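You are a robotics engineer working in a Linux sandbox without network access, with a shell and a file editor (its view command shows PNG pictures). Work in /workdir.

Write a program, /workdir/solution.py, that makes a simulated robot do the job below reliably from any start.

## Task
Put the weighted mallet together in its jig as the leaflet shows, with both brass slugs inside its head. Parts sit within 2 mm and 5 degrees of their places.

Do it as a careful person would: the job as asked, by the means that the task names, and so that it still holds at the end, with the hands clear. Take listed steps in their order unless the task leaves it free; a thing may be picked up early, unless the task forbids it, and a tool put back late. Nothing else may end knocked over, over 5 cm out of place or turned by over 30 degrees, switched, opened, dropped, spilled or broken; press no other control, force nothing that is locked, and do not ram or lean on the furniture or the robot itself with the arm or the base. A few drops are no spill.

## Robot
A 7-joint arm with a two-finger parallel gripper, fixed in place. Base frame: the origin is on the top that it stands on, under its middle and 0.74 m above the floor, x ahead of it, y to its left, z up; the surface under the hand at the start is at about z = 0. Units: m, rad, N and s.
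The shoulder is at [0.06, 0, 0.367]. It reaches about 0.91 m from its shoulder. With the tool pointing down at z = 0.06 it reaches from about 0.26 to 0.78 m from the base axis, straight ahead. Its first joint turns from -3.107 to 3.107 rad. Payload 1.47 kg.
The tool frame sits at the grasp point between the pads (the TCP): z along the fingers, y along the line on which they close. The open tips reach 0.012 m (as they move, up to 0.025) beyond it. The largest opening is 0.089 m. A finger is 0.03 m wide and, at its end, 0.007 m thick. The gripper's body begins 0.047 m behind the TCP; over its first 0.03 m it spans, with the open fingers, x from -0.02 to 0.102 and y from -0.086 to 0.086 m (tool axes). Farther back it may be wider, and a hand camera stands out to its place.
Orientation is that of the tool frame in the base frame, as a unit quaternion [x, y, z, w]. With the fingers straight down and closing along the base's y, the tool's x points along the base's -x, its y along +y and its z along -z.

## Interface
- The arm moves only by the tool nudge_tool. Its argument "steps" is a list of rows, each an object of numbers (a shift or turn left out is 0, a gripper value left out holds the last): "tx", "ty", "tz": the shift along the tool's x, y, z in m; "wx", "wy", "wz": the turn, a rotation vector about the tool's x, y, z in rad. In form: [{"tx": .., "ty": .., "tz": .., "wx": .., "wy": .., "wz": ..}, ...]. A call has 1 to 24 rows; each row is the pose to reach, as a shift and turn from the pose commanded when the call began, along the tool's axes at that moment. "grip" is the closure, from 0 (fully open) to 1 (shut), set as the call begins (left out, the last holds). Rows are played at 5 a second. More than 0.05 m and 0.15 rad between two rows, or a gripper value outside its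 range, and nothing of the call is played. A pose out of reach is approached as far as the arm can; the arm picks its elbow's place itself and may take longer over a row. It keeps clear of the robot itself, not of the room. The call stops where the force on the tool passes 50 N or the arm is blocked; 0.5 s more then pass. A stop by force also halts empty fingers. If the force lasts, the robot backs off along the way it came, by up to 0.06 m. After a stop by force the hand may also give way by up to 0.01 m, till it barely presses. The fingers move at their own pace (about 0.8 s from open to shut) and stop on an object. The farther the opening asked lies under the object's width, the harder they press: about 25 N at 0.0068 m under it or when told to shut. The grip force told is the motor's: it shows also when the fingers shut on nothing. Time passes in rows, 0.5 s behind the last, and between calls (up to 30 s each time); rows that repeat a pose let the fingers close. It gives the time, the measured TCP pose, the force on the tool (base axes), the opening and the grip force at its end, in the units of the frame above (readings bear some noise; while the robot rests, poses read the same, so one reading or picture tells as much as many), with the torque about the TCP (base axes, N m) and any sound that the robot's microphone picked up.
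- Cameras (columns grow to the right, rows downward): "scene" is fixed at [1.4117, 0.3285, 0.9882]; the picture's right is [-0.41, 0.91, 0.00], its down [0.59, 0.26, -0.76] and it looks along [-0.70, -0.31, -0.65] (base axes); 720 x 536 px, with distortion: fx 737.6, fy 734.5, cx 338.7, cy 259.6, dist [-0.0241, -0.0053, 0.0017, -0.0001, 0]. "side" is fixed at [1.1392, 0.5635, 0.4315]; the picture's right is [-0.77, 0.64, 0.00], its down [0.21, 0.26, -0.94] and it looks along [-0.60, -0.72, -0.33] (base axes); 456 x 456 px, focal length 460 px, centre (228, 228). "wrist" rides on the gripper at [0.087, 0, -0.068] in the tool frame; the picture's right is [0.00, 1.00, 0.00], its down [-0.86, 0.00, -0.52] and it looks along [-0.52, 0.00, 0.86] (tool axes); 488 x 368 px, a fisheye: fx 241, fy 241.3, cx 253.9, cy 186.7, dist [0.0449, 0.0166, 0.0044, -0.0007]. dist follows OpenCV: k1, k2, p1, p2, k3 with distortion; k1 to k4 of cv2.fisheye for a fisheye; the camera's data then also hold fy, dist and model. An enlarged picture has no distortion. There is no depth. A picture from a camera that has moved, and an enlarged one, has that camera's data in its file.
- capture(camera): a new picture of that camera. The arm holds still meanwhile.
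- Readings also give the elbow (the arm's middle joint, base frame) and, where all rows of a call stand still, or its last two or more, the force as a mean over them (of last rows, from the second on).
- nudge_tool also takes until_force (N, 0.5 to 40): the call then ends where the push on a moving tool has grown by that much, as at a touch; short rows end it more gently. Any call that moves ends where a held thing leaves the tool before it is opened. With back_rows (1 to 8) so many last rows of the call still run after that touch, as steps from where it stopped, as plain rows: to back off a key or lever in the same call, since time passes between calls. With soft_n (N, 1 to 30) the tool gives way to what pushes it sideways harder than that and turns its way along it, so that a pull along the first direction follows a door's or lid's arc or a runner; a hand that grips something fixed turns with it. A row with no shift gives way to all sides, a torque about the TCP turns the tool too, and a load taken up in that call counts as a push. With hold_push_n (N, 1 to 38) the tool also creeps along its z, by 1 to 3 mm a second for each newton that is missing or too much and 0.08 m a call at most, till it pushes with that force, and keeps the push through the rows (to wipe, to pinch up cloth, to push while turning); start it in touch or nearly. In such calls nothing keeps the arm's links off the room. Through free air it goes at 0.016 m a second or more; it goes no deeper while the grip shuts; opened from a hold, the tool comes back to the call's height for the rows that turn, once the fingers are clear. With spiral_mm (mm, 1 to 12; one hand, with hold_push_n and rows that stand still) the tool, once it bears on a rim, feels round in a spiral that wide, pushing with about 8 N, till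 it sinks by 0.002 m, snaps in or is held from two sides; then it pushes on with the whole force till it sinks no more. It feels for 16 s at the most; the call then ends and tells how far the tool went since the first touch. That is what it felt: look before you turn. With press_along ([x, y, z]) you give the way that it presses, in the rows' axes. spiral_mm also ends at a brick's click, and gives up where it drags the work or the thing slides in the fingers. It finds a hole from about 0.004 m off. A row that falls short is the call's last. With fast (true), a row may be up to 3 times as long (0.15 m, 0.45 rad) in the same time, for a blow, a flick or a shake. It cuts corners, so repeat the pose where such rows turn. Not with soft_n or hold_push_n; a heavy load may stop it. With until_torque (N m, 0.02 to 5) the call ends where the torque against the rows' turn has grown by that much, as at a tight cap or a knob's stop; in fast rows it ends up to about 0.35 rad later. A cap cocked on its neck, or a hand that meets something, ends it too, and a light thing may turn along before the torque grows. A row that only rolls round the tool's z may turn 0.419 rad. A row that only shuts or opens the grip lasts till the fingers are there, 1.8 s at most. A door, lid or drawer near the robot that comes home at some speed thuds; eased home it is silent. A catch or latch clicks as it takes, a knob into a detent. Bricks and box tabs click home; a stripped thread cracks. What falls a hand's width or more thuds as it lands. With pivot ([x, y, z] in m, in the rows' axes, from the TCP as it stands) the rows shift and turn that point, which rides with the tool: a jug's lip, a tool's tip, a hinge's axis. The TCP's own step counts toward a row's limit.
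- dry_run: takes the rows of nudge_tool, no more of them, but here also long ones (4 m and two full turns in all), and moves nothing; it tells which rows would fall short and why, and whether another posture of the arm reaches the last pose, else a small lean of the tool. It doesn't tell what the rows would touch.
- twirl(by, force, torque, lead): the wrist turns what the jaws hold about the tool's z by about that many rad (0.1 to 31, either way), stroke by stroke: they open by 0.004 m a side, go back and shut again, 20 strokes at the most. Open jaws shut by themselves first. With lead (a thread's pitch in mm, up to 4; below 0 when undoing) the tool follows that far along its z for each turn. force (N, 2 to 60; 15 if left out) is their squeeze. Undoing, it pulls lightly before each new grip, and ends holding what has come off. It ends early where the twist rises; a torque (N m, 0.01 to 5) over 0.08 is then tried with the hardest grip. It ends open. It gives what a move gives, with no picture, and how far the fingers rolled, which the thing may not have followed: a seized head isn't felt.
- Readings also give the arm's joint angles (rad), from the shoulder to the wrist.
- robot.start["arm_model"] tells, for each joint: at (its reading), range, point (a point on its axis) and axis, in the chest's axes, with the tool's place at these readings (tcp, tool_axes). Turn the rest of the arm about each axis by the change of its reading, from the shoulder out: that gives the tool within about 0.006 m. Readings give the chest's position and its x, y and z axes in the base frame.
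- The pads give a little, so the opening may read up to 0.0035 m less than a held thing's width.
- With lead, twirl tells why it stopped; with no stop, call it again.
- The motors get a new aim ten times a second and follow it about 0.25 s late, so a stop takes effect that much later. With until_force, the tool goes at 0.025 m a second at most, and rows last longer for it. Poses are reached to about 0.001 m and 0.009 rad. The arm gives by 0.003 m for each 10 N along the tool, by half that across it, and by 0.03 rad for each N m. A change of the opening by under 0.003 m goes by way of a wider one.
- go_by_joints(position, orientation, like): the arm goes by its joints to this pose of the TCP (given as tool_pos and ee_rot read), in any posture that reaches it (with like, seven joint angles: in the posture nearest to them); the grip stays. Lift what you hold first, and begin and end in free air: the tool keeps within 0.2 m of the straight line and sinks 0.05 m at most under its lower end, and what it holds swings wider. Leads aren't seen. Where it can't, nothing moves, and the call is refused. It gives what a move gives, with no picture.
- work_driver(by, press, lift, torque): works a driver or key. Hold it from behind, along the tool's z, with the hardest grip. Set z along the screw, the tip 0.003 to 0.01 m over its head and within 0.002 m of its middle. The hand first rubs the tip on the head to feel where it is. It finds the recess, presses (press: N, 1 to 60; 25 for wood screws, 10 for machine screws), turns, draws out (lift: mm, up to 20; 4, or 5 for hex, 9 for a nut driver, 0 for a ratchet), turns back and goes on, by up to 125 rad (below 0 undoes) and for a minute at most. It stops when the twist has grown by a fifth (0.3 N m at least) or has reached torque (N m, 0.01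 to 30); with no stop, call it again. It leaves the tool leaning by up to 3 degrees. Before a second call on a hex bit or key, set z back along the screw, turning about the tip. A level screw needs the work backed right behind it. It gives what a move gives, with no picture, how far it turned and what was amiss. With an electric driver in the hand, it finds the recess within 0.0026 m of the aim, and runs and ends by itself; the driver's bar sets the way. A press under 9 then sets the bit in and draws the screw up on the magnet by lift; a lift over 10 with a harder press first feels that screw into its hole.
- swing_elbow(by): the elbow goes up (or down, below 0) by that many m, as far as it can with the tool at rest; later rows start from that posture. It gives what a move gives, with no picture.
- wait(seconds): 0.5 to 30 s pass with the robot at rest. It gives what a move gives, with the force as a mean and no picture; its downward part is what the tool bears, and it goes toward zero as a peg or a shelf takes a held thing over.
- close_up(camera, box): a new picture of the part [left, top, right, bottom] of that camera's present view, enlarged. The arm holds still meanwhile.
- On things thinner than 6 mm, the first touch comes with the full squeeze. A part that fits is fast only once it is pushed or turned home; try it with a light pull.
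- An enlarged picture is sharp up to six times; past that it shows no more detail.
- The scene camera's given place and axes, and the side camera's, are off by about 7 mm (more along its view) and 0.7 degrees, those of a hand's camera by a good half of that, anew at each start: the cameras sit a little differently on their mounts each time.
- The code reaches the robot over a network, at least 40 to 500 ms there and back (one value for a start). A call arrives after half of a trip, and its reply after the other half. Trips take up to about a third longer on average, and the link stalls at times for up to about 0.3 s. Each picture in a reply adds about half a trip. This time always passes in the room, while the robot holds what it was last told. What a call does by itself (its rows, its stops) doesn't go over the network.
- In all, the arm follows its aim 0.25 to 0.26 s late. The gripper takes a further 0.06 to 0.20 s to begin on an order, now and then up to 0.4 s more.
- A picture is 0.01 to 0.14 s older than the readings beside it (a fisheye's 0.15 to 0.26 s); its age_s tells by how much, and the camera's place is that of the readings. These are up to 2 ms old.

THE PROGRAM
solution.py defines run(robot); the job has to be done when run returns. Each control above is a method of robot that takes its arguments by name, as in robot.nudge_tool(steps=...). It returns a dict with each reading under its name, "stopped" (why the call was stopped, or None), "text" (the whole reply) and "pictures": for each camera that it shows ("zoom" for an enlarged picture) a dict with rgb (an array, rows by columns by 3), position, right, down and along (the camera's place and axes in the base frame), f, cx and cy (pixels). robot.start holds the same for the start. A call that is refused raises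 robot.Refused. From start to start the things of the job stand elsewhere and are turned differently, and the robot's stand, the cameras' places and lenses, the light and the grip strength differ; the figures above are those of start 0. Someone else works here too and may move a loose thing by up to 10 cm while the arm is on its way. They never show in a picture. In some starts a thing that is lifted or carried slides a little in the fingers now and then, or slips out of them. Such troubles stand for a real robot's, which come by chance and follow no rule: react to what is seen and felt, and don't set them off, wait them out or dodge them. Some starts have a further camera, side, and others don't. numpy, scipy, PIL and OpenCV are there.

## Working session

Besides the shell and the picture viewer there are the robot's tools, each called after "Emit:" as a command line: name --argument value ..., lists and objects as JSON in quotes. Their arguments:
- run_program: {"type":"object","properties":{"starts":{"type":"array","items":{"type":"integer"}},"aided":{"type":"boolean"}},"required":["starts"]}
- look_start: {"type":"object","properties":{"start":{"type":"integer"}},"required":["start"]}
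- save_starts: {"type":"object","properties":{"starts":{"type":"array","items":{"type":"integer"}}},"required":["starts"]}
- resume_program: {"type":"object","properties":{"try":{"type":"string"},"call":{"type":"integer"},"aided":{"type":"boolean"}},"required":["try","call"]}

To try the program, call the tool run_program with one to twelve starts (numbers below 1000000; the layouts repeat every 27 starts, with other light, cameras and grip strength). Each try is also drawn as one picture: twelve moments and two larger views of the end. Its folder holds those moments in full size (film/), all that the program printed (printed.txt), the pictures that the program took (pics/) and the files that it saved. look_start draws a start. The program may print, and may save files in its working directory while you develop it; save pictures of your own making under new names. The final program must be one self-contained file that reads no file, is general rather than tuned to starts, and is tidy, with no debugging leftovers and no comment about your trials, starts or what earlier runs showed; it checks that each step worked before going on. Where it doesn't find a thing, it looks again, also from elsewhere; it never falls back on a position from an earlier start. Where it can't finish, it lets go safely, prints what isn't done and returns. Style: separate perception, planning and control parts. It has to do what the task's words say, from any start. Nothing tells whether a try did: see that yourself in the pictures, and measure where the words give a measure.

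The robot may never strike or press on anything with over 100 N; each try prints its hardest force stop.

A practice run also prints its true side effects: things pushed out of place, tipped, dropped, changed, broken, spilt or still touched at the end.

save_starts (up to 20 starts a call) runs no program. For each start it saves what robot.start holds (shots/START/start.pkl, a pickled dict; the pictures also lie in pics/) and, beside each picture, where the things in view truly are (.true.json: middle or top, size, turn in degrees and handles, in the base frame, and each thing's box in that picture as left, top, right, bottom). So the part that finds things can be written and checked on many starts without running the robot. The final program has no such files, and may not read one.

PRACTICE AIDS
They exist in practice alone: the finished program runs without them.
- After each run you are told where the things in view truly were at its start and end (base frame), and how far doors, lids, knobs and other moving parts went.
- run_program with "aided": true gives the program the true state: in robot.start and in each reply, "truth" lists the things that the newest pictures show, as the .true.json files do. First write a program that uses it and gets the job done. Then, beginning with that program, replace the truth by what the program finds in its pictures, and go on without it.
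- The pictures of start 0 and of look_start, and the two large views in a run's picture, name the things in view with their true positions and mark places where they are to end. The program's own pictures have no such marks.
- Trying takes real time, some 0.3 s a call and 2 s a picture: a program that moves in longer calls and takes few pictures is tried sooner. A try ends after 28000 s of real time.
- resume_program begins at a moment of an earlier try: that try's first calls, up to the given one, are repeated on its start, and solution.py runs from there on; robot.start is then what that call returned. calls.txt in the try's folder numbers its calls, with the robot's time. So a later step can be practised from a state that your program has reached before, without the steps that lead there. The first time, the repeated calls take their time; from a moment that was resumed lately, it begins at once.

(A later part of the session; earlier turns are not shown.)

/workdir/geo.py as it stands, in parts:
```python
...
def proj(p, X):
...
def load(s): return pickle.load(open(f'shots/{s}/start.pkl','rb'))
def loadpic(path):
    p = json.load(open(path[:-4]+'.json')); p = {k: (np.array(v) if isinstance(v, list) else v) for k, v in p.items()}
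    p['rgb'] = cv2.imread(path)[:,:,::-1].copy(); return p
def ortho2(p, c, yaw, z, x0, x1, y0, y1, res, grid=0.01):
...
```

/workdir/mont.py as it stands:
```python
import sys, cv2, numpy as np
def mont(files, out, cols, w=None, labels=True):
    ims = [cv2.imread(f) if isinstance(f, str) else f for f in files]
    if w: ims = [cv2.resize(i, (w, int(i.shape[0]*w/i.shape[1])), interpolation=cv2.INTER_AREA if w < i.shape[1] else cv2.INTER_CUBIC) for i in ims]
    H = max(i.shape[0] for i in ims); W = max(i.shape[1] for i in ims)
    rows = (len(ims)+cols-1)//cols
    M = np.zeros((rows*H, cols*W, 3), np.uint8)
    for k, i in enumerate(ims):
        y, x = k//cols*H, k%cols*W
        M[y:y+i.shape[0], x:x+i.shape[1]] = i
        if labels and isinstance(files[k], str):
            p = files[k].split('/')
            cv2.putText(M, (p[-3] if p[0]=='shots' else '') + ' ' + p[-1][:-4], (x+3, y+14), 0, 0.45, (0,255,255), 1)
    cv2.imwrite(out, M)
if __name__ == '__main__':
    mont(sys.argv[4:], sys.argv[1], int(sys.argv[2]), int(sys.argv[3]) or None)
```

View /workdir/v/a.png

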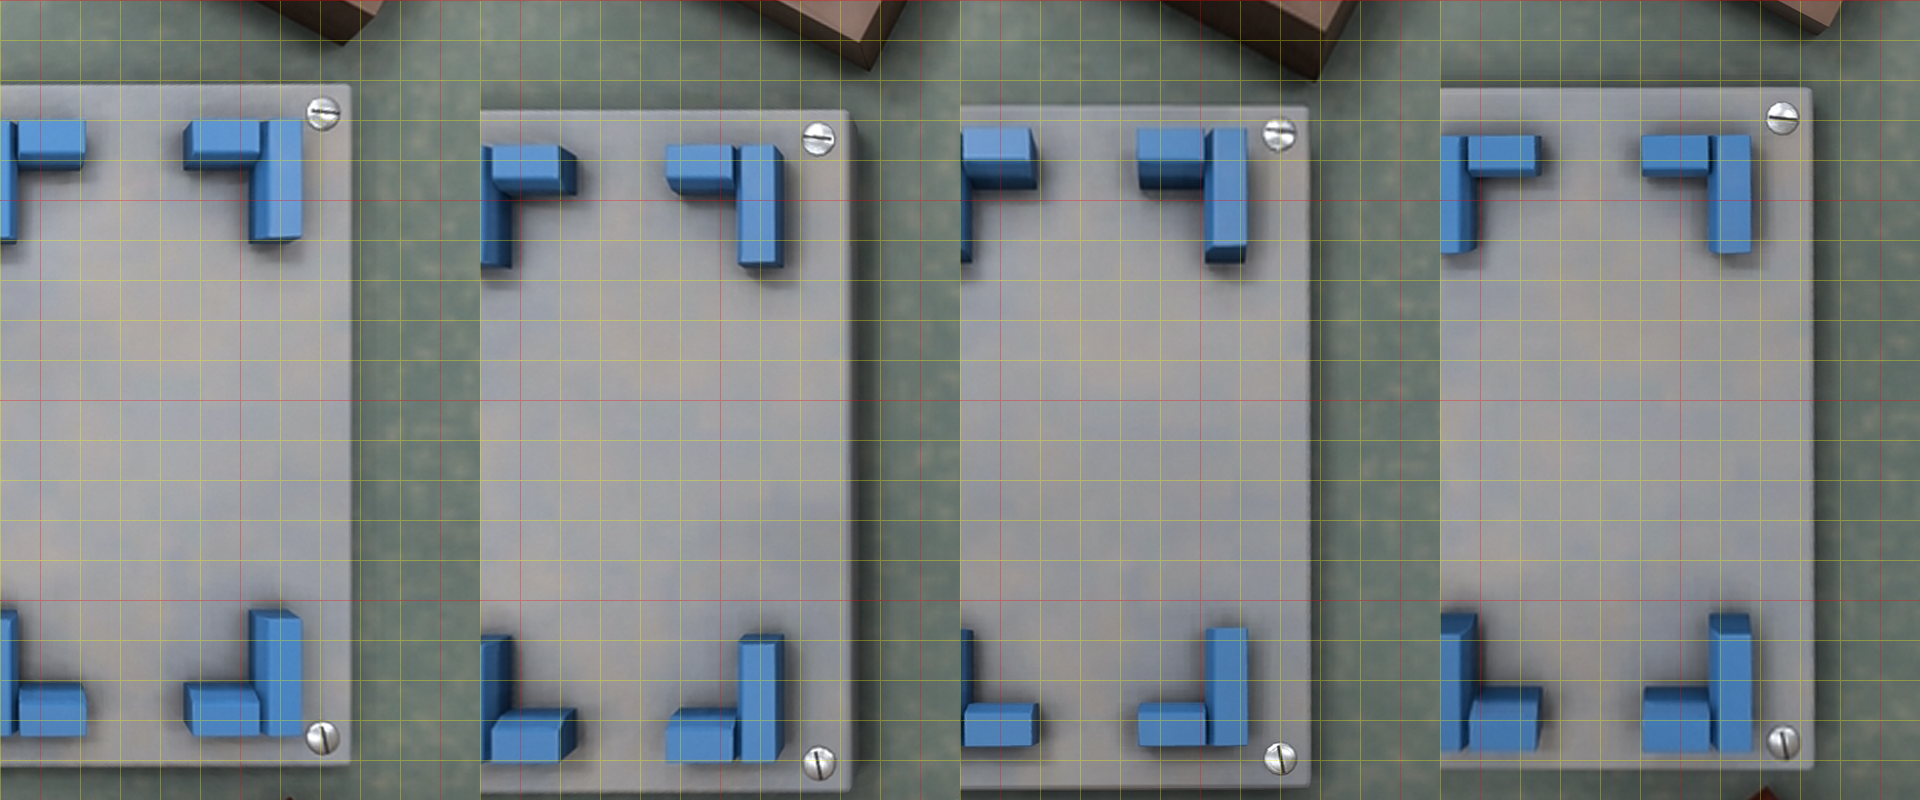

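```bash
cd /workdir && mkdir -p src && cat > src/a_geometry.py <<'EOF'
"""Puts the weighted mallet together in its jig, in the order of the leaflet:
lower cheek, four dowels, two cores, two brass slugs, handle, upper cheek.

The file has five parts: geometry and the models of the things, perception,
planning, control, and the job that joins them. Poses are 4 x 4 matrices in the
base frame; units are m, rad and N.
"""
import itertools
from dataclasses import dataclass, field

import cv2
import numpy as np
from scipy import ndimage
from scipy.optimize import least_squares
from scipy.spatial.transform import Rotation

# =============================================================================
# Geometry
# =============================================================================

X, Y, Z = np.eye(3)
DEG = np.pi / 180


class Trouble(Exception):
    """A step did not work out."""


def unit(v):
    v = np.asarray(v, float)
    return v / np.maximum(np.linalg.norm(v, axis=-1, keepdims=True), 1e-12)


def turn(vector):
    """The rotation matrix of a rotation vector."""
    return Rotation.from_rotvec(vector).as_matrix()


def turn_of(matrix):
    """The rotation vector of a rotation matrix."""
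    return Rotation.from_matrix(matrix).as_rotvec()


def pose_of(position=(0, 0, 0), rotation=np.eye(3)):
    pose = np.eye(4)
    pose[:3, :3], pose[:3, 3] = rotation, position
    return pose


def flat_pose(x, y, z, yaw=0.0):
    return pose_of((x, y, z), turn(Z * yaw))


def inverse(pose):
    return pose_of(-pose[:3, :3].T @ pose[:3, 3], pose[:3, :3].T)


def moved(pose, points):
    return np.asarray(points) @ pose[:3, :3].T + pose[:3, 3]


def shifted(pose, by):
    return pose_of(pose[:3, 3] + by, pose[:3, :3])


def nudged(pose, twist):
    """The pose shifted and turned about its own origin, along the outer axes."""
    return pose_of(pose[:3, 3] + twist[:3], turn(twist[3:]) @ pose[:3, :3])


def twist_to(start, end):
    """The twist that nudges start to end."""
    return np.r_[end[:3, 3] - start[:3, 3], turn_of(end[:3, :3] @ start[:3, :3].T)]


def gap(a, b):
    """Distance and angle between two poses."""
    twist = twist_to(a, b)
    return np.linalg.norm(twist[:3]), np.linalg.norm(twist[3:])


def yaw_of(pose):
    return np.arctan2(pose[1, 0], pose[0, 0])


@dataclass
class Box:
    pose: np.ndarray
    half: np.ndarray

    @staticmethod
    def between(low, high):
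        low, high = np.array(low, float), np.array(high, float)
        return Box(pose_of((low + high) / 2), np.abs(high - low) / 2)

    def at(self, pose):
        return Box(pose @ self.pose, self.half)

    def corners(self):
        return moved(self.pose, np.array(list(itertools.product((-1, 1), repeat=3))) * self.half)

    def distance(self, points):
        """Signed distance of the points from the box."""
        over = np.abs((points - self.pose[:3, 3]) @ self.pose[:3, :3]) - self.half
        outside = np.maximum(over, 0)
        return (np.sqrt(np.einsum('...i,...i', outside, outside))
                + np.minimum(np.maximum(np.maximum(over[..., 0], over[..., 1]), over[..., 2]), 0))

    def hides(self, eye, points):
        """Which points lie behind the box, seen from the eye."""
        local = inverse(self.pose)
        eye = moved(local, eye)
        way = moved(local, points) - eye
        way[np.abs(way) < 1e-9] = 1e-9
        a, b = (-self.half - eye) / way, (self.half - eye) / way
        enter, leave = np.minimum(a, b).max(1), np.maximum(a, b).min(1)
        return (enter < leave) & (leave > 0) & (enter < 1 - 0.002 / np.linalg.norm(way, axis=1))
EOF
cat > src/c_vision.py <<'EOF'
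# =============================================================================
# Perception: pictures, and fitting the outline of a model to them
# =============================================================================

# Colours as log(R/G) and log(B/G), taken relative to the green of the bench.
COLOURS = {'bench': (0.0, 0.0), 'grey': (0.10, 0.06), 'maple': (0.21, -0.18), 'brass': (0.25, -0.52),
           'walnut': (0.35, -0.11), 'red': (0.80, -0.18), 'blue': (-0.33, 0.36)}


def chroma(rgb):
    log = np.log(np.asarray(rgb, np.float32) + 4)
    return np.stack([log[..., 0] - log[..., 1], log[..., 2] - log[..., 1]], -1)


def likeness(tint, colour):
    """From 0 to 1: how much nearer these tints are to one colour than to the others."""
    distance = {name: np.hypot(tint[..., 0] - a, tint[..., 1] - b) for name, (a, b) in COLOURS.items()}
    own = distance.pop(colour)
    other = np.minimum.reduce(list(distance.values()))
    return np.clip(0.5 + (other - own) / (other + own + 1e-6), 0, 1)


class View:
    """A picture with its camera."""

    def __init__(self, picture, correction=np.eye(4), bench_tint=None, blinds=()):
        self.picture = picture
        self.rgb = np.asarray(picture['rgb'], np.float32)
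        self.height, self.width = self.rgb.shape[:2]
        axes = np.column_stack([picture['right'], picture['down'], picture['along']])
        self.given_pose = pose_of(picture['position'], Rotation.from_matrix(axes).as_matrix())
        self.pose = self.given_pose @ correction
        self.focal = np.array([picture['f'], picture.get('fy', picture['f'])], float)
        self.centre = np.array([picture['cx'], picture['cy']], float)
        self.model, self.dist = picture.get('model'), np.array(picture.get('dist', ()), float)
        self.blinds = list(blinds)
        self.smooth = cv2.GaussianBlur(self.rgb, (0, 0), 0.7)
        self.bench_tint = self._bench_tint() if bench_tint is None else bench_tint
        self.tint = chroma(self.smooth) - self.bench_tint

    @property
    def eye(self):
        return self.pose[:3, 3]

    def _bench_tint(self):
        """The tint of the bench: the commonest one among the greenish pixels."""
        tint = chroma(self.smooth[::3, ::3]).reshape(-1, 2)
        tint = tint[(self.smooth[::3, ::3, 1].ravel() > 45) & (np.abs(tint).max(1) < 0.3)]
        green = -(2 * tint[:, 0] + tint[:, 1])
        tint = tint[(green > np.percentile(green, 85))]
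        return np.median(tint, 0)

    def pixels(self, local):
        """Pixels of points that are given in the camera's frame."""
        if self.model == 'fisheye':
            radius = np.maximum(np.hypot(local[:, 0], local[:, 1]), 1e-9)
            angle = np.arctan2(radius, local[:, 2])
            bent = angle * np.polyval(np.r_[self.dist[::-1], 1], np.minimum(angle, 1.5) ** 2)
            plane = local[:, :2] * (bent / radius)[:, None]
        else:
            plane = local[:, :2] / np.maximum(local[:, 2:], 1e-4)
            if len(self.dist):
                k1, k2, p1, p2, k3 = self.dist
                x, y = plane.T
                r2 = np.minimum(x * x + y * y, 1.5)
                radial = 1 + r2 * (k1 + r2 * (k2 + r2 * k3))
                plane = np.column_stack([x * radial + 2 * p1 * x * y + p2 * (r2 + 2 * x * x),
                                         y * radial + p1 * (r2 + 2 * y * y) + 2 * p2 * x * y])
        return plane * self.focal + self.centre

    def project(self, points):
        return self.pixels(moved(inverse(self.pose), np.atleast_2d(points)))

    def rays(self, pixels):
        plane = ((np.atleast_2d(pixels) - self.centre) / self.focal).reshape(-1, 1, 2).astype(float)
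        if self.model == 'fisheye':
            plane = cv2.fisheye.undistortPoints(plane, np.eye(3), self.dist)
        elif len(self.dist):
            plane = cv2.undistortPoints(plane, np.eye(3), self.dist)
        return unit(np.c_[plane.reshape(-1, 2), np.ones(len(plane))]) @ self.pose[:3, :3].T

    def on_level(self, pixels, height):
        """Where the pixels' rays meet a level plane."""
        rays = self.rays(pixels)
        return self.eye + rays * ((height - self.eye[2]) / np.minimum(rays[:, 2], -1e-3))[:, None]

    def shows(self, points, blinds=(), border=2):
        """Which points are in the picture and behind nothing known."""
        points = np.atleast_2d(points)
        u, v = self.project(points).T
        seen = (u > border) & (v > border) & (u < self.width - 1 - border) & (v < self.height - 1 - border)
        seen &= unit(points - self.eye) @ self.pose[:3, 2] > 0.45
        for box in itertools.chain(self.blinds, blinds):
            seen &= ~box.hides(self.eye, points)
        return seen

    @staticmethod
    def sample(image, pixels):
        pixels = pixels.astype(np.float32)
        return cv2.remap(image, pixels[..., 0], pixels[..., 1], cv2.INTER_LINEAR, borderMode=cv2.BORDER_REPLICATE)


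@dataclass
class Outline:
    """Points on the edges of a model that a view should show."""
    points: np.ndarray      # in the model's frame
    pixels: np.ndarray
    normals: np.ndarray     # in the picture, pointing off the material
    is_rim: np.ndarray
    links: np.ndarray       # the two corners that each point lies between, and how far along


def _walk(ring, pixels, spacing):
    """Even steps round a closed ring of corners: rows of (corner, next corner, share of the way)."""
    following = np.roll(ring, -1)
    lengths = np.minimum(np.linalg.norm(pixels[following] - pixels[ring], axis=1), 2000)
    ends = np.cumsum(lengths)
    count = max(int(ends[-1] / spacing), 12)
    along = (np.arange(count) + 0.5) * ends[-1] / count
    edge = np.minimum(np.searchsorted(ends, along), len(ring) - 1)
    return np.column_stack([ring[edge], following[edge], 1 - (ends[edge] - along) / np.maximum(lengths[edge], 1e-9)])


def _depth_inside(polygon, points):
    """How deep points lie in a convex polygon that runs counterclockwise."""
    edges = unit(np.roll(polygon, -1, 0) - polygon)
    offset = points[:, None] - polygon
    return (edges[:, 0] * offset[..., 1] - edges[:, 1] * offset[..., 0]).min(1)


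def outline_of(shape, pose, view, blinds=(), spacing=6.0):
    to_camera = inverse(view.pose) @ pose
    corners = moved(to_camera, shape.corners)
    flat = corners[:, :2] / np.maximum(corners[:, 2:], 0.004) * view.focal[0]
    rings = [piece[cv2.convexHull(flat[piece].astype(np.float32), returnPoints=False).ravel()]
             for piece in shape.pieces]
    eye = inverse(to_camera)[:3, 3]
    rims = [rim for rim, side in shape.rims if unit(eye - shape.corners[rim].mean(0))[2] * side > 0.25]
    walks = [_walk(ring, flat, spacing) for ring in rings] + [_walk(rim, flat, spacing * 0.6) for rim in rims]
    owner = np.concatenate([np.full(len(walk), k) for k, walk in enumerate(walks)])
    links = np.vstack(walks)
    first, second = links[:, 0].astype(int), links[:, 1].astype(int)
    depth = np.maximum(corners[:, 2], 0.004)
    links[:, 2] = links[:, 2] * depth[first] / (links[:, 2] * depth[first] + (1 - links[:, 2]) * depth[second])
    way = shape.corners[second] - shape.corners[first]
    points = shape.corners[first] + way * links[:, 2:]
    local = moved(to_camera, points)
    pixels = view.pixels(local)
    tangents = unit(view.pixels(moved(to_camera, points + 1e-4 * unit(way))) - pixels)
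    normals = np.column_stack([tangents[:, 1], -tangents[:, 0]])
    is_rim = owner >= len(rings)
    keep = view.shows(moved(pose, points), blinds, border=4)
    beside = local[:, :2] / np.maximum(local[:, 2:], 0.004) * view.focal[0] + 1.5 * normals
    for k, ring in enumerate(rings):
        if len(rings) > 1 and len(ring) > 2:
            keep &= (owner == k) | is_rim | (_depth_inside(flat[ring], beside) < -1)
    return Outline(points[keep], pixels[keep], normals[keep], is_rim[keep], links[keep])


def find_edges(view, outline, colour, reach):
    """How far along its normal each outline point's edge lies, and whether there is one."""
    side = 2
    offsets = np.arange(-reach - side - 1, reach + side + 1.5)
    pixels = outline.pixels[:, None] + offsets[:, None] * outline.normals[:, None]
    rgb = view.sample(view.smooth, pixels)
    own = likeness(view.sample(view.tint, pixels), colour)
    slope = np.linalg.norm(np.gradient(rgb, axis=1), axis=2)
    light = rgb.sum(2) + 20
    inner, outer, middle = slice(0, -2 * side), slice(2 * side, None), slice(side, -side)
    change = np.where(outline.is_rim[:, None],
                      own[:, inner] * np.clip(2.5 * (1 - light[:, outer] / light[:, inner]), 0, 1),
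                      np.clip(own[:, inner] - own[:, outer], 0, 1))
    slope, offsets = slope[:, middle], offsets[middle]
    score = change * np.sqrt(slope) * np.exp(-0.5 * (offsets / (reach + 1)) ** 2)
    rows = np.arange(len(score))
    best = np.clip(score.argmax(1), 1, len(offsets) - 2)
    found = change[rows, best] > 0.3
    best = np.clip(best - 1 + slope[rows[:, None], best[:, None] + [-1, 0, 1]].argmax(1), 1, len(offsets) - 2)
    before, at, after = slope[rows[:, None], best[:, None] + [-1, 0, 1]].T
    fine = np.clip(0.5 * (before - after) / np.minimum(before - 2 * at + after, -1e-6), -0.5, 0.5)
    return offsets[best] + fine, found


@dataclass
class Fit:
    pose: np.ndarray
    support: float = 0.0        # the share of the outline at which the picture has a matching edge
    count: int = 0              # the number of outline points that were in view
    information: np.ndarray = field(default_factory=lambda: np.zeros((6, 6)))


def fit_outline(shape, guess, views, spread, axes=np.eye(3), blinds=(), reach=0.006):
    """The pose at which the shape's outline lies on the edges in the views.

    spread tells how far the pose may be from the guess, as shifts along and turns about the
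    given axes; reach is how far from the guessed outline the first search for edges goes.
    """
    both = np.kron(np.eye(2), axes)
    prior = both @ np.diag(1 / np.square(spread)) @ both.T
    fit = Fit(guess)
    for share in (1, 1, 0.6, 0.4, 0.25, 0.12, 0, 0):
        rows, misses, scales, sizes, count = [], [], [], [], 0
        for view in views:
            outline = outline_of(shape, fit.pose, view, blinds)
            count += len(outline.points)
            if not len(outline.points):
                continue
            per_metre = view.focal[0] / np.linalg.norm(fit.pose[:3, 3] - view.eye)
            window = int(np.clip(share * reach * per_metre, 2, 70))
            offsets, found = find_edges(view, outline, shape.colour, window)
            points = moved(fit.pose, outline.points[found])
            pull = np.column_stack([((view.project(points + 1e-5 * axis) - outline.pixels[found])
                                     * outline.normals[found]).sum(1) / 1e-5 for axis in np.eye(3)])
            rows.append(np.c_[pull, np.cross(points - fit.pose[:3, 3], pull)])
            misses.append(offsets[found])
            scales.append(np.full(found.sum(), max(0.3 * window, 0.8)))
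            sizes.append(np.full(found.sum(), 0.6 * np.sqrt(max(found.sum() / 25, 1))))
        if sum(map(len, misses)) < 6:
            return Fit(guess, 0.0, count)
        rows, misses, scales, sizes = np.vstack(rows), *map(np.concatenate, (misses, scales, sizes))
        step, weights = np.zeros(6), 1 / (1 + (misses / scales / 3) ** 2)
        for _ in range(5):
            weighted = rows.T * weights / sizes ** 2
            step = np.linalg.solve(weighted @ rows + prior, weighted @ misses - prior @ twist_to(guess, fit.pose))
            weights = 1 / (1 + ((misses - rows @ step) / scales) ** 2) ** 1.5
        support = np.sum(np.abs(misses - rows @ step) < 1.5) / count
        fit = Fit(nudged(fit.pose, step), support, count, weighted @ rows)
    return fit
EOF
cat > src/b_models.py <<'EOF'
# =============================================================================
# Models of the things
# =============================================================================

class Shape:
    """A thing made of convex pieces, with round holes through it along its z."""

    def __init__(self, name, colour, pieces, holes=(), boxes=None):
        self.name, self.colour = name, colour
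        groups = [np.asarray(piece, float) for piece in pieces]
        low, high = np.vstack(groups).min(0), np.vstack(groups).max(0)
        self.size = high - low
        self.boxes = boxes or [Box.between(low, high)]
        sides = []
        for x, y, radius in holes:
            for side, level in ((1, high[2]), (-1, low[2])):
                groups.append(circle(radius, level)[::side] + (x, y, 0))
                sides.append(side)
        self.corners = np.vstack(groups)
        indices = np.split(np.arange(len(self.corners)), np.cumsum([len(group) for group in groups])[:-1])
        self.pieces = indices[:len(pieces)]
        self.rims = list(zip(indices[len(pieces):], sides))

    def boxes_at(self, pose):
        return [box.at(pose) for box in self.boxes]


def circle(radius, level, count=24):
    angles = np.arange(count) * 2 * np.pi / count
    return np.column_stack([radius * np.cos(angles), radius * np.sin(angles), np.full(count, level)])


def block(low, high):
    return Box.between(low, high).corners()


def rod(radius, length, bevel):
    return np.vstack([circle(r, side * z) for side in (-1, 1)
                      for r, z in ((radius, length / 2 - bevel), (radius - bevel, length / 2))])
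EOF
cat > dev.py <<'EOF'
import glob, json, pickle, sys, time
SRC = ''.join(open(f).read() + '\n\n' for f in sorted(glob.glob('/workdir/src/*.py')))
exec(compile(SRC, '/workdir/all_src.py', 'exec')); open('/workdir/all_src.py', 'w').write(SRC)
from geo import loadpic, load
from mont import mont
np.set_printoptions(precision=4, suppress=True, linewidth=200)
def draw(view, shape, pose, blinds=(), im=None, scale=1, reach=3):
    if im is None: im = cv2.resize(view.rgb[:,:,::-1].astype(np.uint8), None, fx=scale, fy=scale, interpolation=cv2.INTER_CUBIC)
    o = outline_of(shape, pose, view, blinds)
    if not len(o.points): return im
    off, found = find_edges(view, o, shape.colour, reach)
    for p, d, f in zip(o.pixels, off, found):
        cv2.circle(im, tuple(int(round(c)) for c in ((p+0.5)*scale-0.5)*4), 4, (0,255,0) if f and abs(d) < 1.5 else (0,0,255), -1, cv2.LINE_AA, 2)
    return im
EOF
cat > measure.py <<'EOF'
from dev import *
P0 = dict(top=10, sh=8, sx=28.5, sy=63, st=10, ly=44, sxs=12, bev=2, bevz=3, hx=18, hy=38.5, hr=5.3, cr=5.3, cb=9.5, cx=18, cw=56, cl=125, ct=16, kw=56, kl=48, kt=24, dr=5, db=1.2, dl=56,
          rx0=215, rx1=240, ry=28, rz=26, px0=-52, px1=250, py=83, sr=9, sb=1, sl=23)
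def shapes(P):
    p = {k: v/1000 for k, v in P.items()}; g = type('o', (), p)
    pieces = []
    z0, z1 = g.top, g.top+g.sh
    for a in (-1, 1):
        for b in (-1, 1):
            prof = [(0, z0), (g.st, z0), (g.st, z1), (g.bev, z1), (0, z1-g.bevz)]
            pieces.append([(a*(g.sx+u), b*y, z) for u, z in prof for y in (g.ly, g.sy+g.st)])
            pieces.append([(a*x, b*(g.sy+u), z) for u, z in prof for x in (g.sxs, g.sx)])
    pieces.append(block((g.rx0, -g.ry, z0), (g.rx1, g.ry, g.rz)))
    return dict(jig=Shape('jig', 'blue', pieces), plate=Shape('plate', 'grey', [block((g.px0, -g.py, 0), (g.px1, g.py, g.top))]),
      cheek=Shape('cheek', 'walnut', [block((-g.cw/2,-g.cl/2,0), (g.cw/2,g.cl/2,g.ct))], [(a*g.hx, b*g.hy, g.hr) for a in (-1,1) for b in (-1,1)]),
      core=Shape('core', 'red', [block((-g.kw/2,-g.kl/2,0), (g.kw/2,g.kl/2,g.kt))], [(-g.cx,0,g.cr),(g.cx,0,g.cr),(0,0,g.cb)]),
      dowel=Shape('dowel', 'maple', [rod(g.dr, g.dl, g.db) + [0,0,0.005+g.dl/2]]), slug=Shape('slug', 'brass', [rod(g.sr, g.sl, g.sb) + [0,0,g.sl/2]]))
MOUNT = pose_of((0.087, 0, -0.068), Rotation.from_matrix(np.array([[0,1,0],[-.856,0,-.517],[-.517,0,.856]]).T).as_matrix())
def mk(p):
    v = View(p, bench_tint=np.array([-0.07,-0.08], np.float32))
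    tool = v.pose @ inverse(MOUNT)
    v.blinds = [Box.between((-.02, s*.04, -.06), (.02, s*.062, .017)).at(tool) for s in (-1,1)]
    return v
L4 = pickle.load(open('runs/004_start0/log.pkl','rb'))
obs = [(mk(e['pic']), ['jig','plate']) for e in L4[:12]]
z = lambda n: mk(loadpic(f'runs/005_start0/pics/{n}_zoom.png'))
obs += [(z(n), ['jig','plate']) for n in '003 014 022 032 041 046 005 006 007 008 016 017 025 026 027 035 036'.split()]
obs += [(z(n), ['cheek','plate']) for n in '051 056 061'.split()] + [(z(n), ['core']) for n in '066 071 076'.split()] + [(z(n), ['dowel','slug']) for n in '096 101 105'.split()]
poses = dict(jig=[0.517,-0.173,np.pi], cheek=[0.536,-0.022,62*DEG], core=[0.736,0.088,-143*DEG], dowel=[0.172,-0.246,0], slug=[0.216,-0.29,0])
keys = list(P0); names = list(poses)
x = np.r_[np.zeros(8), np.array([np.array(poses[n])*1000 for n in names]).ravel(), [P0[k] for k in keys], np.zeros(6*len(obs))]
x0 = x.copy(); nP = 8+3*len(names)
sig = np.r_[[5]*3, [8]*3, .5, .5, [30]*3*len(names), [0.05 if k in ('cw','cl','ct','kw','kl','kt','dl') else 10 for k in keys], ([0.25]*3+[1.0]*3)*len(obs)]
c0 = np.array([v.centre for v,_ in obs])
def unpack(x):
    S = shapes(dict(zip(keys, x[nP:nP+len(keys)])))
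    W = {n: flat_pose(x[8+3*i]/1e3, x[9+3*i]/1e3, 0, x[10+3*i]/1e3) for i, n in enumerate(names)}; W['plate'] = W['jig']
    C = nudged(np.eye(4), x[:6]/1e3)
    for i, (v, _) in enumerate(obs):
        v.pose = v.given_pose @ C @ nudged(np.eye(4), x[nP+len(keys)+6*i:][:6]/1e3); v.centre = c0[i] + x[6:8]
    return S, W
if __name__ == '__main__':
  for it, reach in enumerate([8,6,4,3,2,1.5,1,.6,.4,.3]):
    S, W = unpack(x); data = []
    for v, ns in obs:
        for n in ns:
            o = outline_of(S[n], W[n], v, S['cheek'].boxes_at(W['cheek']) if n=='plate' else ())
            if not len(o.points): continue
            win = int(np.clip(reach*1e-3*v.focal[0]/0.17, 2, 70))
            off, f = find_edges(v, o, S[n].colour, win)
            data.append((v, n, o.links[f], o.pixels[f]+off[f,None]*o.normals[f], o.normals[f], max(.3*win, .7)))
    def res(x):
        S, W = unpack(x); r = []
        for v, n, l, px, nr, sc in data:
            c = S[n].corners; a, b = c[l[:,0].astype(int)], c[l[:,1].astype(int)]
            r.append(((v.project(moved(W[n], a+(b-a)*l[:,2:]))-px)*nr).sum(1)/sc if len(l) else [])
        return np.concatenate(r)
    r0 = res(x); nG = nP+len(keys); J = np.zeros((len(r0), len(x)))
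    for k in range(nG): d = x.copy(); d[k] += .01; J[:,k] = (res(d)-r0)/.01
    own = np.concatenate([np.full(len(d[2]), [id(v) for v,_ in obs].index(id(d[0]))) for d in data])
    for k in range(6):
        d = x.copy(); d[nG+k::6] += .01; J[np.arange(len(r0)), nG+6*own+k] = (res(d)-r0)/.01
    st = np.zeros(len(x))
    for _ in range(8):
        w = 1/(1+(r0+J@st)**2)**1.5/4
        st = -np.linalg.solve((J.T*w)@J+np.diag(1/sig**2), (J.T*w)@r0+(x-x0)/sig**2)
    x = x+st
  print('median px', np.median(np.abs(res(x)))*.7, 'mount', x[:8]); print({n: x[8+3*i:11+3*i].round(2).tolist() for i,n in enumerate(names)})
  print({k: round(float(v),2) for k, v in zip(keys, x[nP:])}); E = x[nG:].reshape(-1,6); print('per view', E[:18].std(0)); print(E[:18].round(2))
  S, W = unpack(x); pickle.dump(x, open('v/x.pkl','wb'))
  ims = []
  for v, ns in [obs[i] for i in (2,16,17,19,29,30,32,33,35,36)]:
    im = None
    for n in ns: im = draw(v, S[n], W[n], im=im)
    ims.append(im)
  mont(ims, 'v/a.png', 5, 380)
EOF
time python3 measure.py
```

```text
median px 0.18019098947372172 mount [-1.7688 -0.9006  7.3145  1.8972 -6.4565 -0.9135 -0.1455 -0.1525]
{'jig': [520.44, -174.41, 3141.7], 'cheek': [536.1, -21.46, 1084.36], 'core': [736.29, 88.57, -2496.17], 'dowel': [172.82, -245.29, -0.24], 'slug': [216.79, -289.34, 2.2]}
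{'top': 11.73, 'sh': 8.65, 'sx': 28.66, 'sy': 63.16, 'st': 9.62, 'ly': 45.12, 'sxs': 12.68, 'bev': 2.0, 'bevz': 2.86, 'hx': 18.45, 'hy': 38.43, 'hr': 5.29, 'cr': 5.29, 'cb': 9.39, 'cx': 18.48, 'cw': 55.99, 'cl': 124.99, 'ct': 15.98, 'kw': 55.97, 'kl': 47.99, 'kt': 23.97, 'dr': 4.99, 'db': 0.71, 'dl': 56.0, 'rx0': 225.51, 'rx1': 249.83, 'ry': 29.69, 'rz': 28.83, 'px0': -54.43, 'px1': 250.25, 'py': 84.55, 'sr': 8.71, 'sb': 0.84, 'sl': 23.53}
per view [0.2231 0.151  0.1814 0.5527 0.7071 0.4225]
[[ 0.13 -0.25 -0.16  0.8   0.14  0.43]
 [ 0.08  0.07 -0.15 -0.22  0.21 -0.57]
 [ 0.04 -0.04 -0.1   0.09  0.18 -0.45]
 [-0.13 -0.19 -0.04  0.28 -0.03 -0.51]
 [ 0.19 -0.23 -0.15  0.9   0.72 -0.24]
 [-0.08  0.27  0.47 -0.59 -0.48  0.14]
 [ 0.12  0.   -0.32  0.36  0.13  0.9 ]
 [-0.82 -0.02 -0.12 -0.22 -2.54 -0.87]
 [-0.06  0.2  -0.17 -0.54 -0.41 -0.19]
 [ 0.06  0.04  0.08 -0.45  0.05 -0.01]
 [-0.14  0.25  0.15 -1.22 -0.7  -0.08]
 [ 0.05 -0.11  0.02  0.39  0.15 -0.26]
 [-0.01  0.14  0.08 -0.63 -0.15 -0.22]
 [ 0.08  0.    0.16 -0.14  0.13  0.22]
 [-0.02 -0.02 -0.22  0.14  0.29  0.1 ]
 [ 0.    0.1   0.07 -0.69  0.09 -0.23]
 [ 0.18 -0.16 -0.21  0.62  0.72  0.14]
 [ 0.23  0.07  0.02  0.01  0.63  0.61]]
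real	0m17.052s
user	0m20.603s
sys	0m1.144s
```

View /workdir/v/a.png

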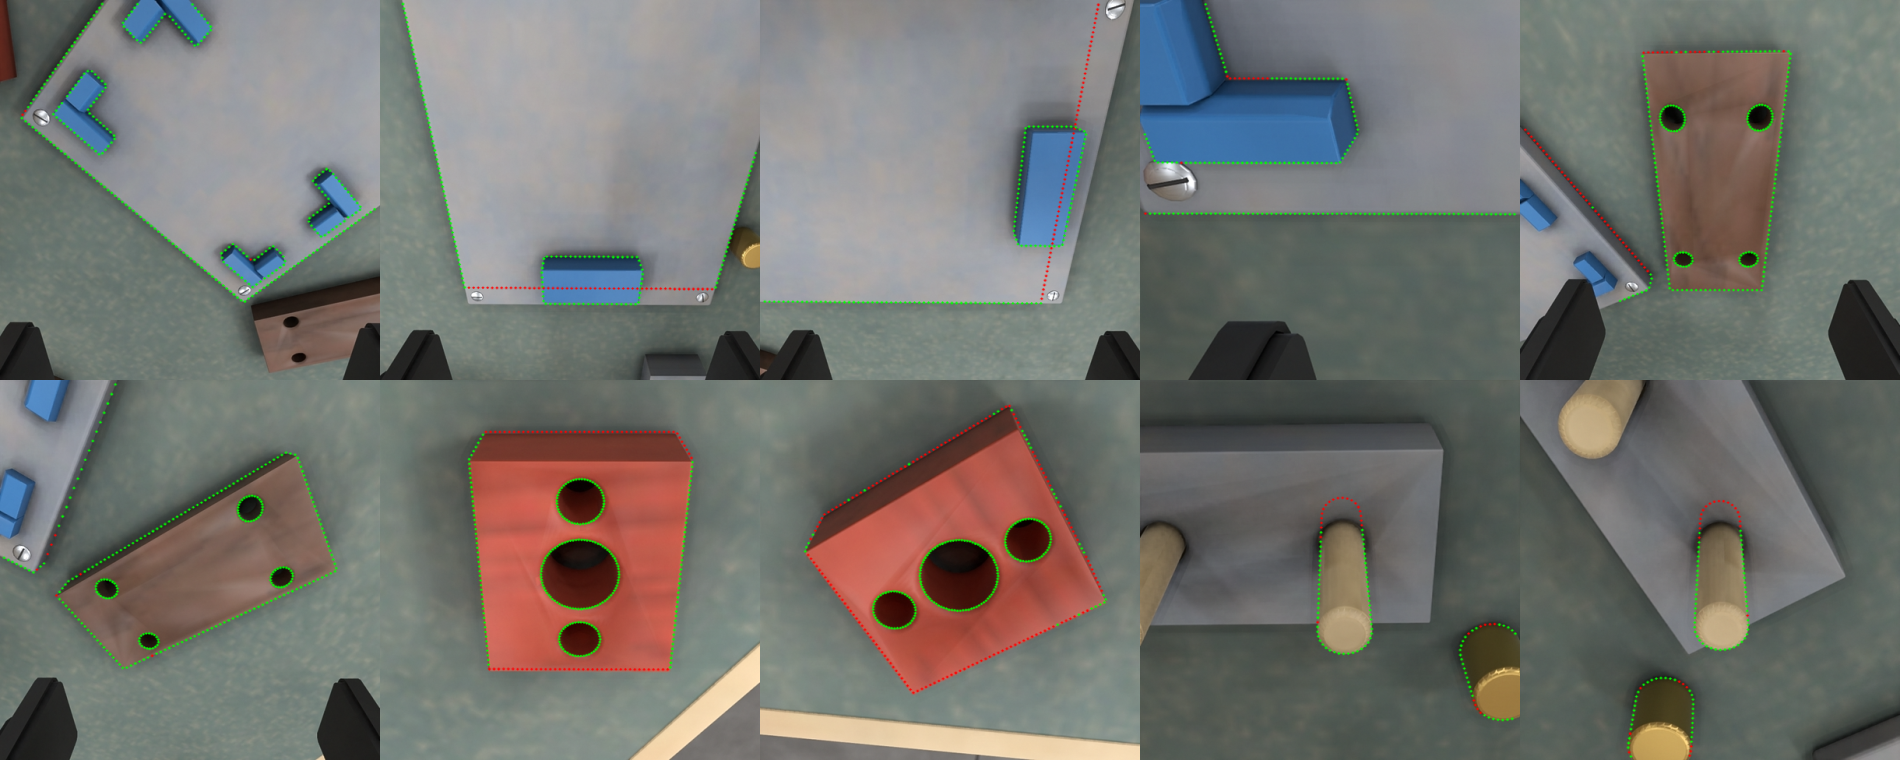

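```bash
cd /workdir && python3 - <<'EOF'
from dev import *
p = loadpic('runs/005_start0/pics/066_zoom.png'); r = p['rgb']
print(r[370:385, 240].T); print(r[62:76, 240].T); print(r[250, 118:134].T)
p = loadpic('runs/005_start0/pics/003_zoom.png'); r = p['rgb']
print(r[116:128, 80].T)
p = loadpic('runs/005_start0/pics/096_zoom.png'); r = p['rgb']
print(r[270, 224:238].T)
L = pickle.load(open('runs/007_start0/log.pkl','rb'))
from geo import ortho2
x = pickle.load(open('v/x.pkl','rb'))
def fix(p):
    v = View(p, nudged(np.eye(4), x[:6]/1e3), np.zeros(2)); q = dict(p); q['position'] = v.pose[:3,3]; q['right'], q['down'], q['along'] = v.pose[:3,:3].T; return q
ims = [ortho2(fix(L[i]['pic']), [0.789,-0.349], 140, 0.023, -0.15, 0.15, -0.025, 0.025, 0.0002) for i in (0,1,2)]
mont(ims, 'v/b.png', 1)
a = cv2.resize(loadpic('runs/005_start0/pics/096_zoom.png')['rgb'][270:470,200:488,::-1], None, fx=3, fy=3, interpolation=cv2.INTER_CUBIC)
b = cv2.resize(loadpic('runs/003_start0/pics/015_zoom.png')['rgb'][260:460,0:288,::-1], None, fx=3, fy=3, interpolation=cv2.INTER_CUBIC)
mont([a,b], 'v/a.png', 2)
EOF
```

```text
[[184 183 177 162 140 120 114 114 114 115 115 114 114 115 116]
 [ 95  95  96 104 115 121 123 124 125 125 124 124 124 125 125]
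 [ 84  85  85  93 106 113 116 117 117 118 117 117 116 118 118]]
[[ 74  74  72  72  70  68  76  85  95 101 103 104 106 109]
 [ 79  80  77  77  74  66  60  49  47  49  50  51  52  56]
 [ 76  77  74  73  71  63  55  41  36  38  39  40  41  44]]
[[ 86  84  84  85  84  86  82  86  94 112 141 179 204 202 203 203]
 [ 91  89  90  90  89  91  87  89  86  76  72  88 106 102 103 103]
 [ 87  85  85  86  85  87  84  84  80  68  59  72  90  88  90  90]]
[[104 102 102 100  98  90  84  91  84  83  82  84]
 [107 105 105 104 107 110 120 137 134 135 134 136]
 [112 110 111 111 117 133 161 191 191 190 189 191]]
[[100 103 102 103 103 103 109 111 117 121 126 130 130 131]
 [100 103 102 102 102  98 100  98 103 107 111 115 115 115]
 [102 105 104 103 101  93  87  81  83  84  87  89  88  87]]
```

View /workdir/v/b.png

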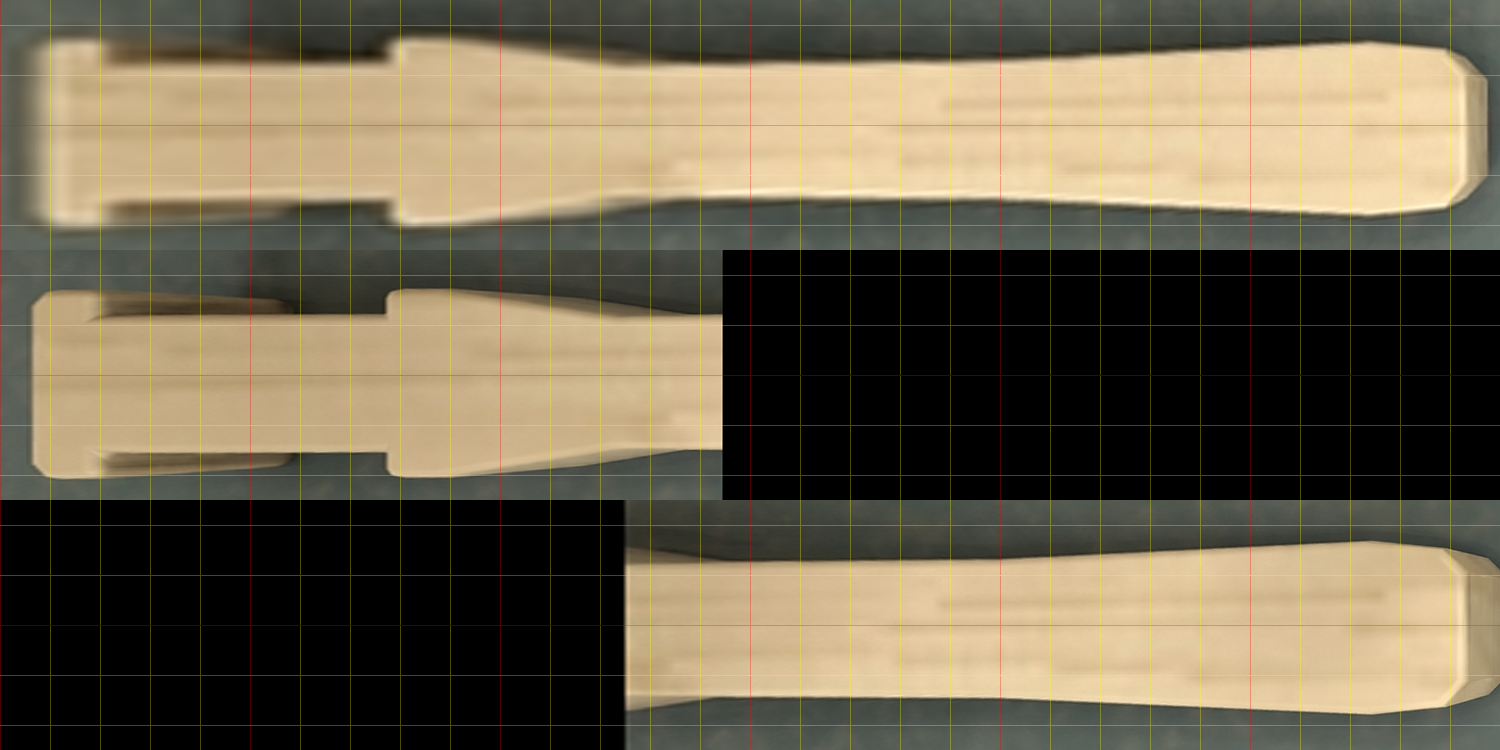

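View /workdir/v/a.png

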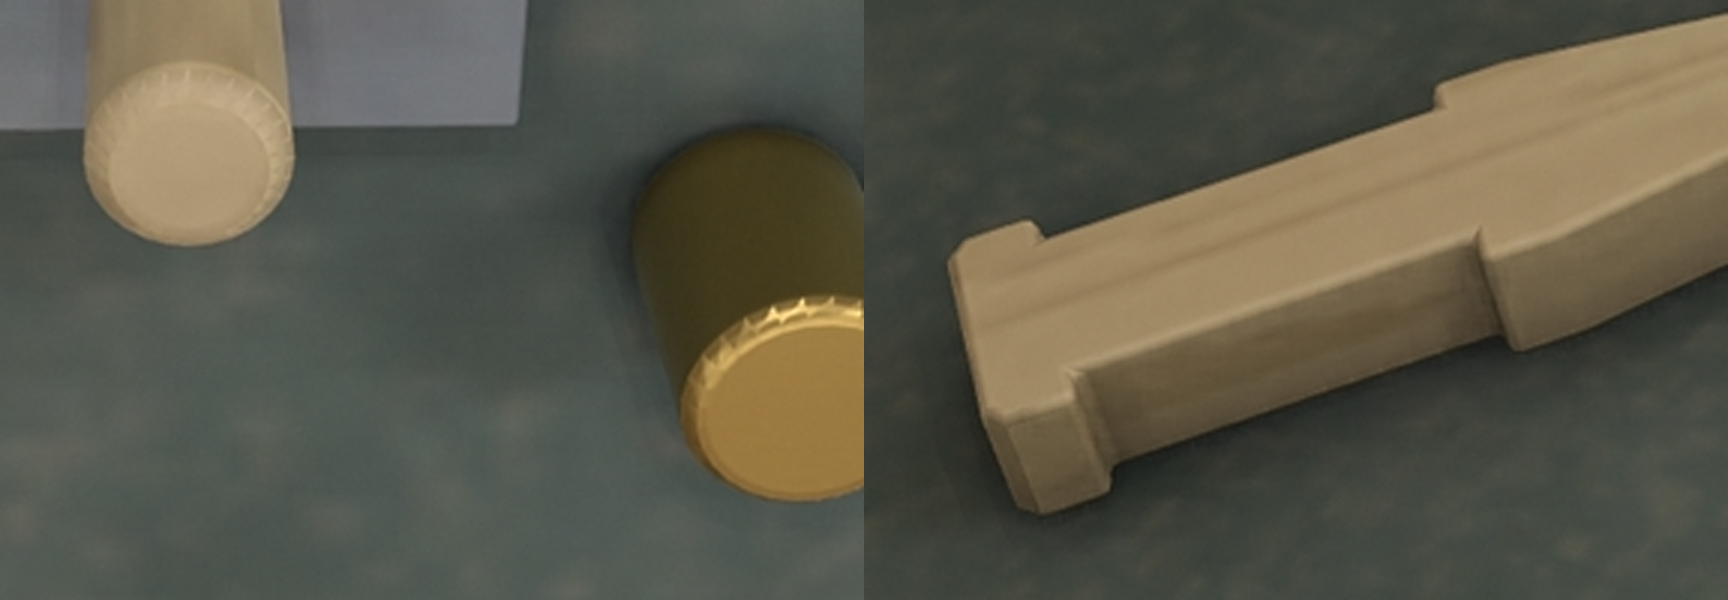

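```bash
cd /workdir && python3 - <<'EOF'
s = open('src/c_vision.py').read()
s = s.replace("'red': (0.80, -0.18)", "'red': (0.68, -0.16)")
i = s.index("def likeness"); j = s.index("class View")
s = s[:i] + '''def tint_distance(tint, colour):
    """How far the tints are from a colour; one that is only deeper than the colour counts as near."""
    own = np.array(COLOURS[colour], np.float32)
    if colour in ('red', 'blue', 'brass'):
        tint = tint / np.maximum(tint @ own / (own @ own), 1)[..., None]
    return np.hypot(tint[..., 0] - own[0], tint[..., 1] - own[1])


def likeness(tint, colour):
    """From 0 to 1: how much nearer these tints are to one colour than to the others."""
    own = tint_distance(tint, colour)
    other = np.minimum.reduce([tint_distance(tint, name) for name in COLOURS if name != colour])
    return np.clip(0.5 + (other - own) / (other + own + 1e-6), 0, 1)


''' + s[j:]
s = s.replace("    side = 2\n", "    side = 3\n")
s = s.replace("""    own = likeness(view.sample(view.tint, pixels), colour)
""", """    tint = view.sample(view.tint, pixels)
    own, away = np.sqrt(likeness(tint, colour)), tint_distance(tint, colour)
""")
s = s.replace("""    change = np.where(outline.is_rim[:, None],
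                      own[:, inner] * np.clip(2.5 * (1 - light[:, outer] / light[:, inner]), 0, 1),
                      np.clip(own[:, inner] - own[:, outer], 0, 1))
""", """    darker = 2.5 * (1 - light[:, outer] / light[:, inner])
    unlike = 1.6 * (away[:, outer] - away[:, inner]) / (away[:, outer] + away[:, inner] + 0.08)
    change = own[:, inner] * np.clip(np.where(outline.is_rim[:, None], darker, unlike), 0, 1)
""")
open('src/c_vision.py','w').write(s)
s = open('src/b_models.py').read()
s += '''

def bar(stations, height, bevel):
    """A piece with bevelled edges whose half widths are given at stations along x."""
    ends = {stations[0][0]: bevel, stations[-1][0]: -bevel}
    return [point for x, half in stations for a in (-1, 1) for b in (-1, 1)
            for point in ((x, a * half, b * (height / 2 - bevel)),
                          (x + ends.get(x, 0), a * (half - bevel), b * height / 2))]
'''
open('src/b_models.py','w').write(s)
s = open('measure.py').read()
s = s.replace("top=10, sh=8", "top=12, sh=9").replace("rx0=215, rx1=240, ry=28, rz=26, px0=-52, px1=250, py=83", "rx0=225, rx1=250, ry=30, rz=28, px0=-55, px1=265, py=85, h0=-143.5, h1=-131, h2=-73, h3=-61, h4=-27, h5=50, h6=124, h7=139, h8=143.5, wc=19, wn=14, w4=14, w5=14, w6=17.5, w7=16, w8=10, hb=1, ra=85, rb=22, rc=22")
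s = s.replace("      dowel=Shape(", """      handle=Shape('handle', 'maple', [np.array(bar(st, 0.024, g.hb)) + [0,0,0.012] for st in ([(g.h0,g.wc-.003),(g.h0+.003,g.wc),(g.h1,g.wc)], [(g.h1-.002,g.wn),(g.h2+.002,g.wn)], [(g.h2,g.wc),(g.h3,g.wc),(g.h4,g.w4)], [(g.h4-.002,g.w4),(g.h5+.002,g.w5)], [(g.h5,g.w5),(g.h6,g.w6),(g.h7,g.w7),(g.h8,g.w8)])]),
      dowel=Shape(""")
s = s.replace("poses = dict(jig=[0.517,-0.173,np.pi],", "L7 = pickle.load(open('runs/007_start0/log.pkl','rb'))\nobs += [(mk(L7[i]['pic']), ['handle']) for i in (0,1,2,3,4,6)]\nposes = dict(jig=[0.5204,-0.1744,np.pi], handle=[0.789,-0.350,140*DEG],")
s = s.replace("x0 = x.copy();", "x0 = x.copy(); x[:6] = [-1.77,-.9,7.3,1.9,-6.5,-.9];").replace("[8,6,4,3,2,1.5,1,.6,.4,.3]", "[3,2,1.5,1,.6,.4,.3,.3]").replace("'kt','dl')", "'kt','dl','h0','h8')")
s = s.replace("; print(E[:18].round(2))", "").replace("(2,16,17,19,29,30,32,33,35,36)", "(16,30,32,33,36,38,39,40,41,43)")
open('measure.py','w').write(s)
EOF
python3 measure.py; python3 - <<'EOF'
from geo import *
from mont import mont
ims=[]
for s in (0,13,15):
    st=load(s); t=[x for x in json.load(open(f'shots/{s}/pics/000_scene.true.json'))['things'] if 'leaf' in x['name']][0]
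    for cam in ('scene','side'):
        p=st['pictures'][cam]; im=p['rgb'][:,:,::-1].copy(); a=np.radians(t['yaw']); R=np.array([[np.cos(a),-np.sin(a),0],[np.sin(a),np.cos(a),0],[0,0,1]])
        W=lambda P: proj(p, np.array(P)@R.T+[t['centre'][0],t['centre'][1],0]).round().astype(np.int32)
        cv2.polylines(im,[W([[-.21,-.0965,0],[.21,-.0965,0],[.21,.05,.265],[-.21,.05,.265]]), W([[-.21,-.0965,0],[.21,-.0965,0],[.21,.0965,0],[-.21,.0965,0]])],True,(0,0,255),1)
        P=lambda z,x0=-.135,x1=.135,y0=-.135,y1=.21: proj(p,np.array([[x0,y0,z],[x1,y0,z],[x1,y1,z],[x0,y1,z]])).round().astype(np.int32)
        cv2.polylines(im,[P(.1),P(.065)],True,(0,255,0),1)
        ims.append(im[:400,:620])
mont(ims,'v/b.png',3)
EOF
```

```text
median px 0.20293296676492786 mount [-1.6661 -0.9598  6.9762  1.7103 -6.9354 -0.7561 -0.0817 -0.1902]
{'jig': [520.4, -174.43, 3141.18], 'handle': [789.89, -347.85, 2445.97], 'cheek': [536.07, -21.58, 1083.85], 'core': [736.28, 88.59, -2496.54], 'dowel': [172.83, -245.27, -0.27], 'slug': [216.92, -289.45, 3.82]}
{'top': 11.88, 'sh': 8.36, 'sx': 28.72, 'sy': 63.32, 'st': 9.66, 'ly': 45.24, 'sxs': 12.66, 'bev': 2.03, 'bevz': 2.61, 'hx': 18.48, 'hy': 38.53, 'hr': 5.3, 'cr': 5.3, 'cb': 9.42, 'cx': 18.53, 'cw': 56.02, 'cl': 124.99, 'ct': 15.99, 'kw': 55.95, 'kl': 48.02, 'kt': 23.95, 'dr': 5.01, 'db': 0.76, 'dl': 56.0, 'rx0': 225.29, 'rx1': 249.16, 'ry': 28.9, 'rz': 30.06, 'px0': -54.42, 'px1': 264.55, 'py': 84.5, 'h0': -143.5, 'h1': -132.22, 'h2': -72.86, 'h3': -61.92, 'h4': -27.41, 'h5': 48.06, 'h6': 123.32, 'h7': 138.49, 'h8': 143.5, 'wc': 19.01, 'wn': 13.86, 'w4': 13.41, 'w5': 13.95, 'w6': 17.43, 'w7': 16.02, 'w8': 10.96, 'hb': 1.55, 'ra': 85.0, 'rb': 22.0, 'rc': 22.0, 'sr': 8.78, 'sb': 0.75, 'sl': 23.22}
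per view [0.2208 0.1433 0.1545 0.4545 0.6795 0.4019]
```

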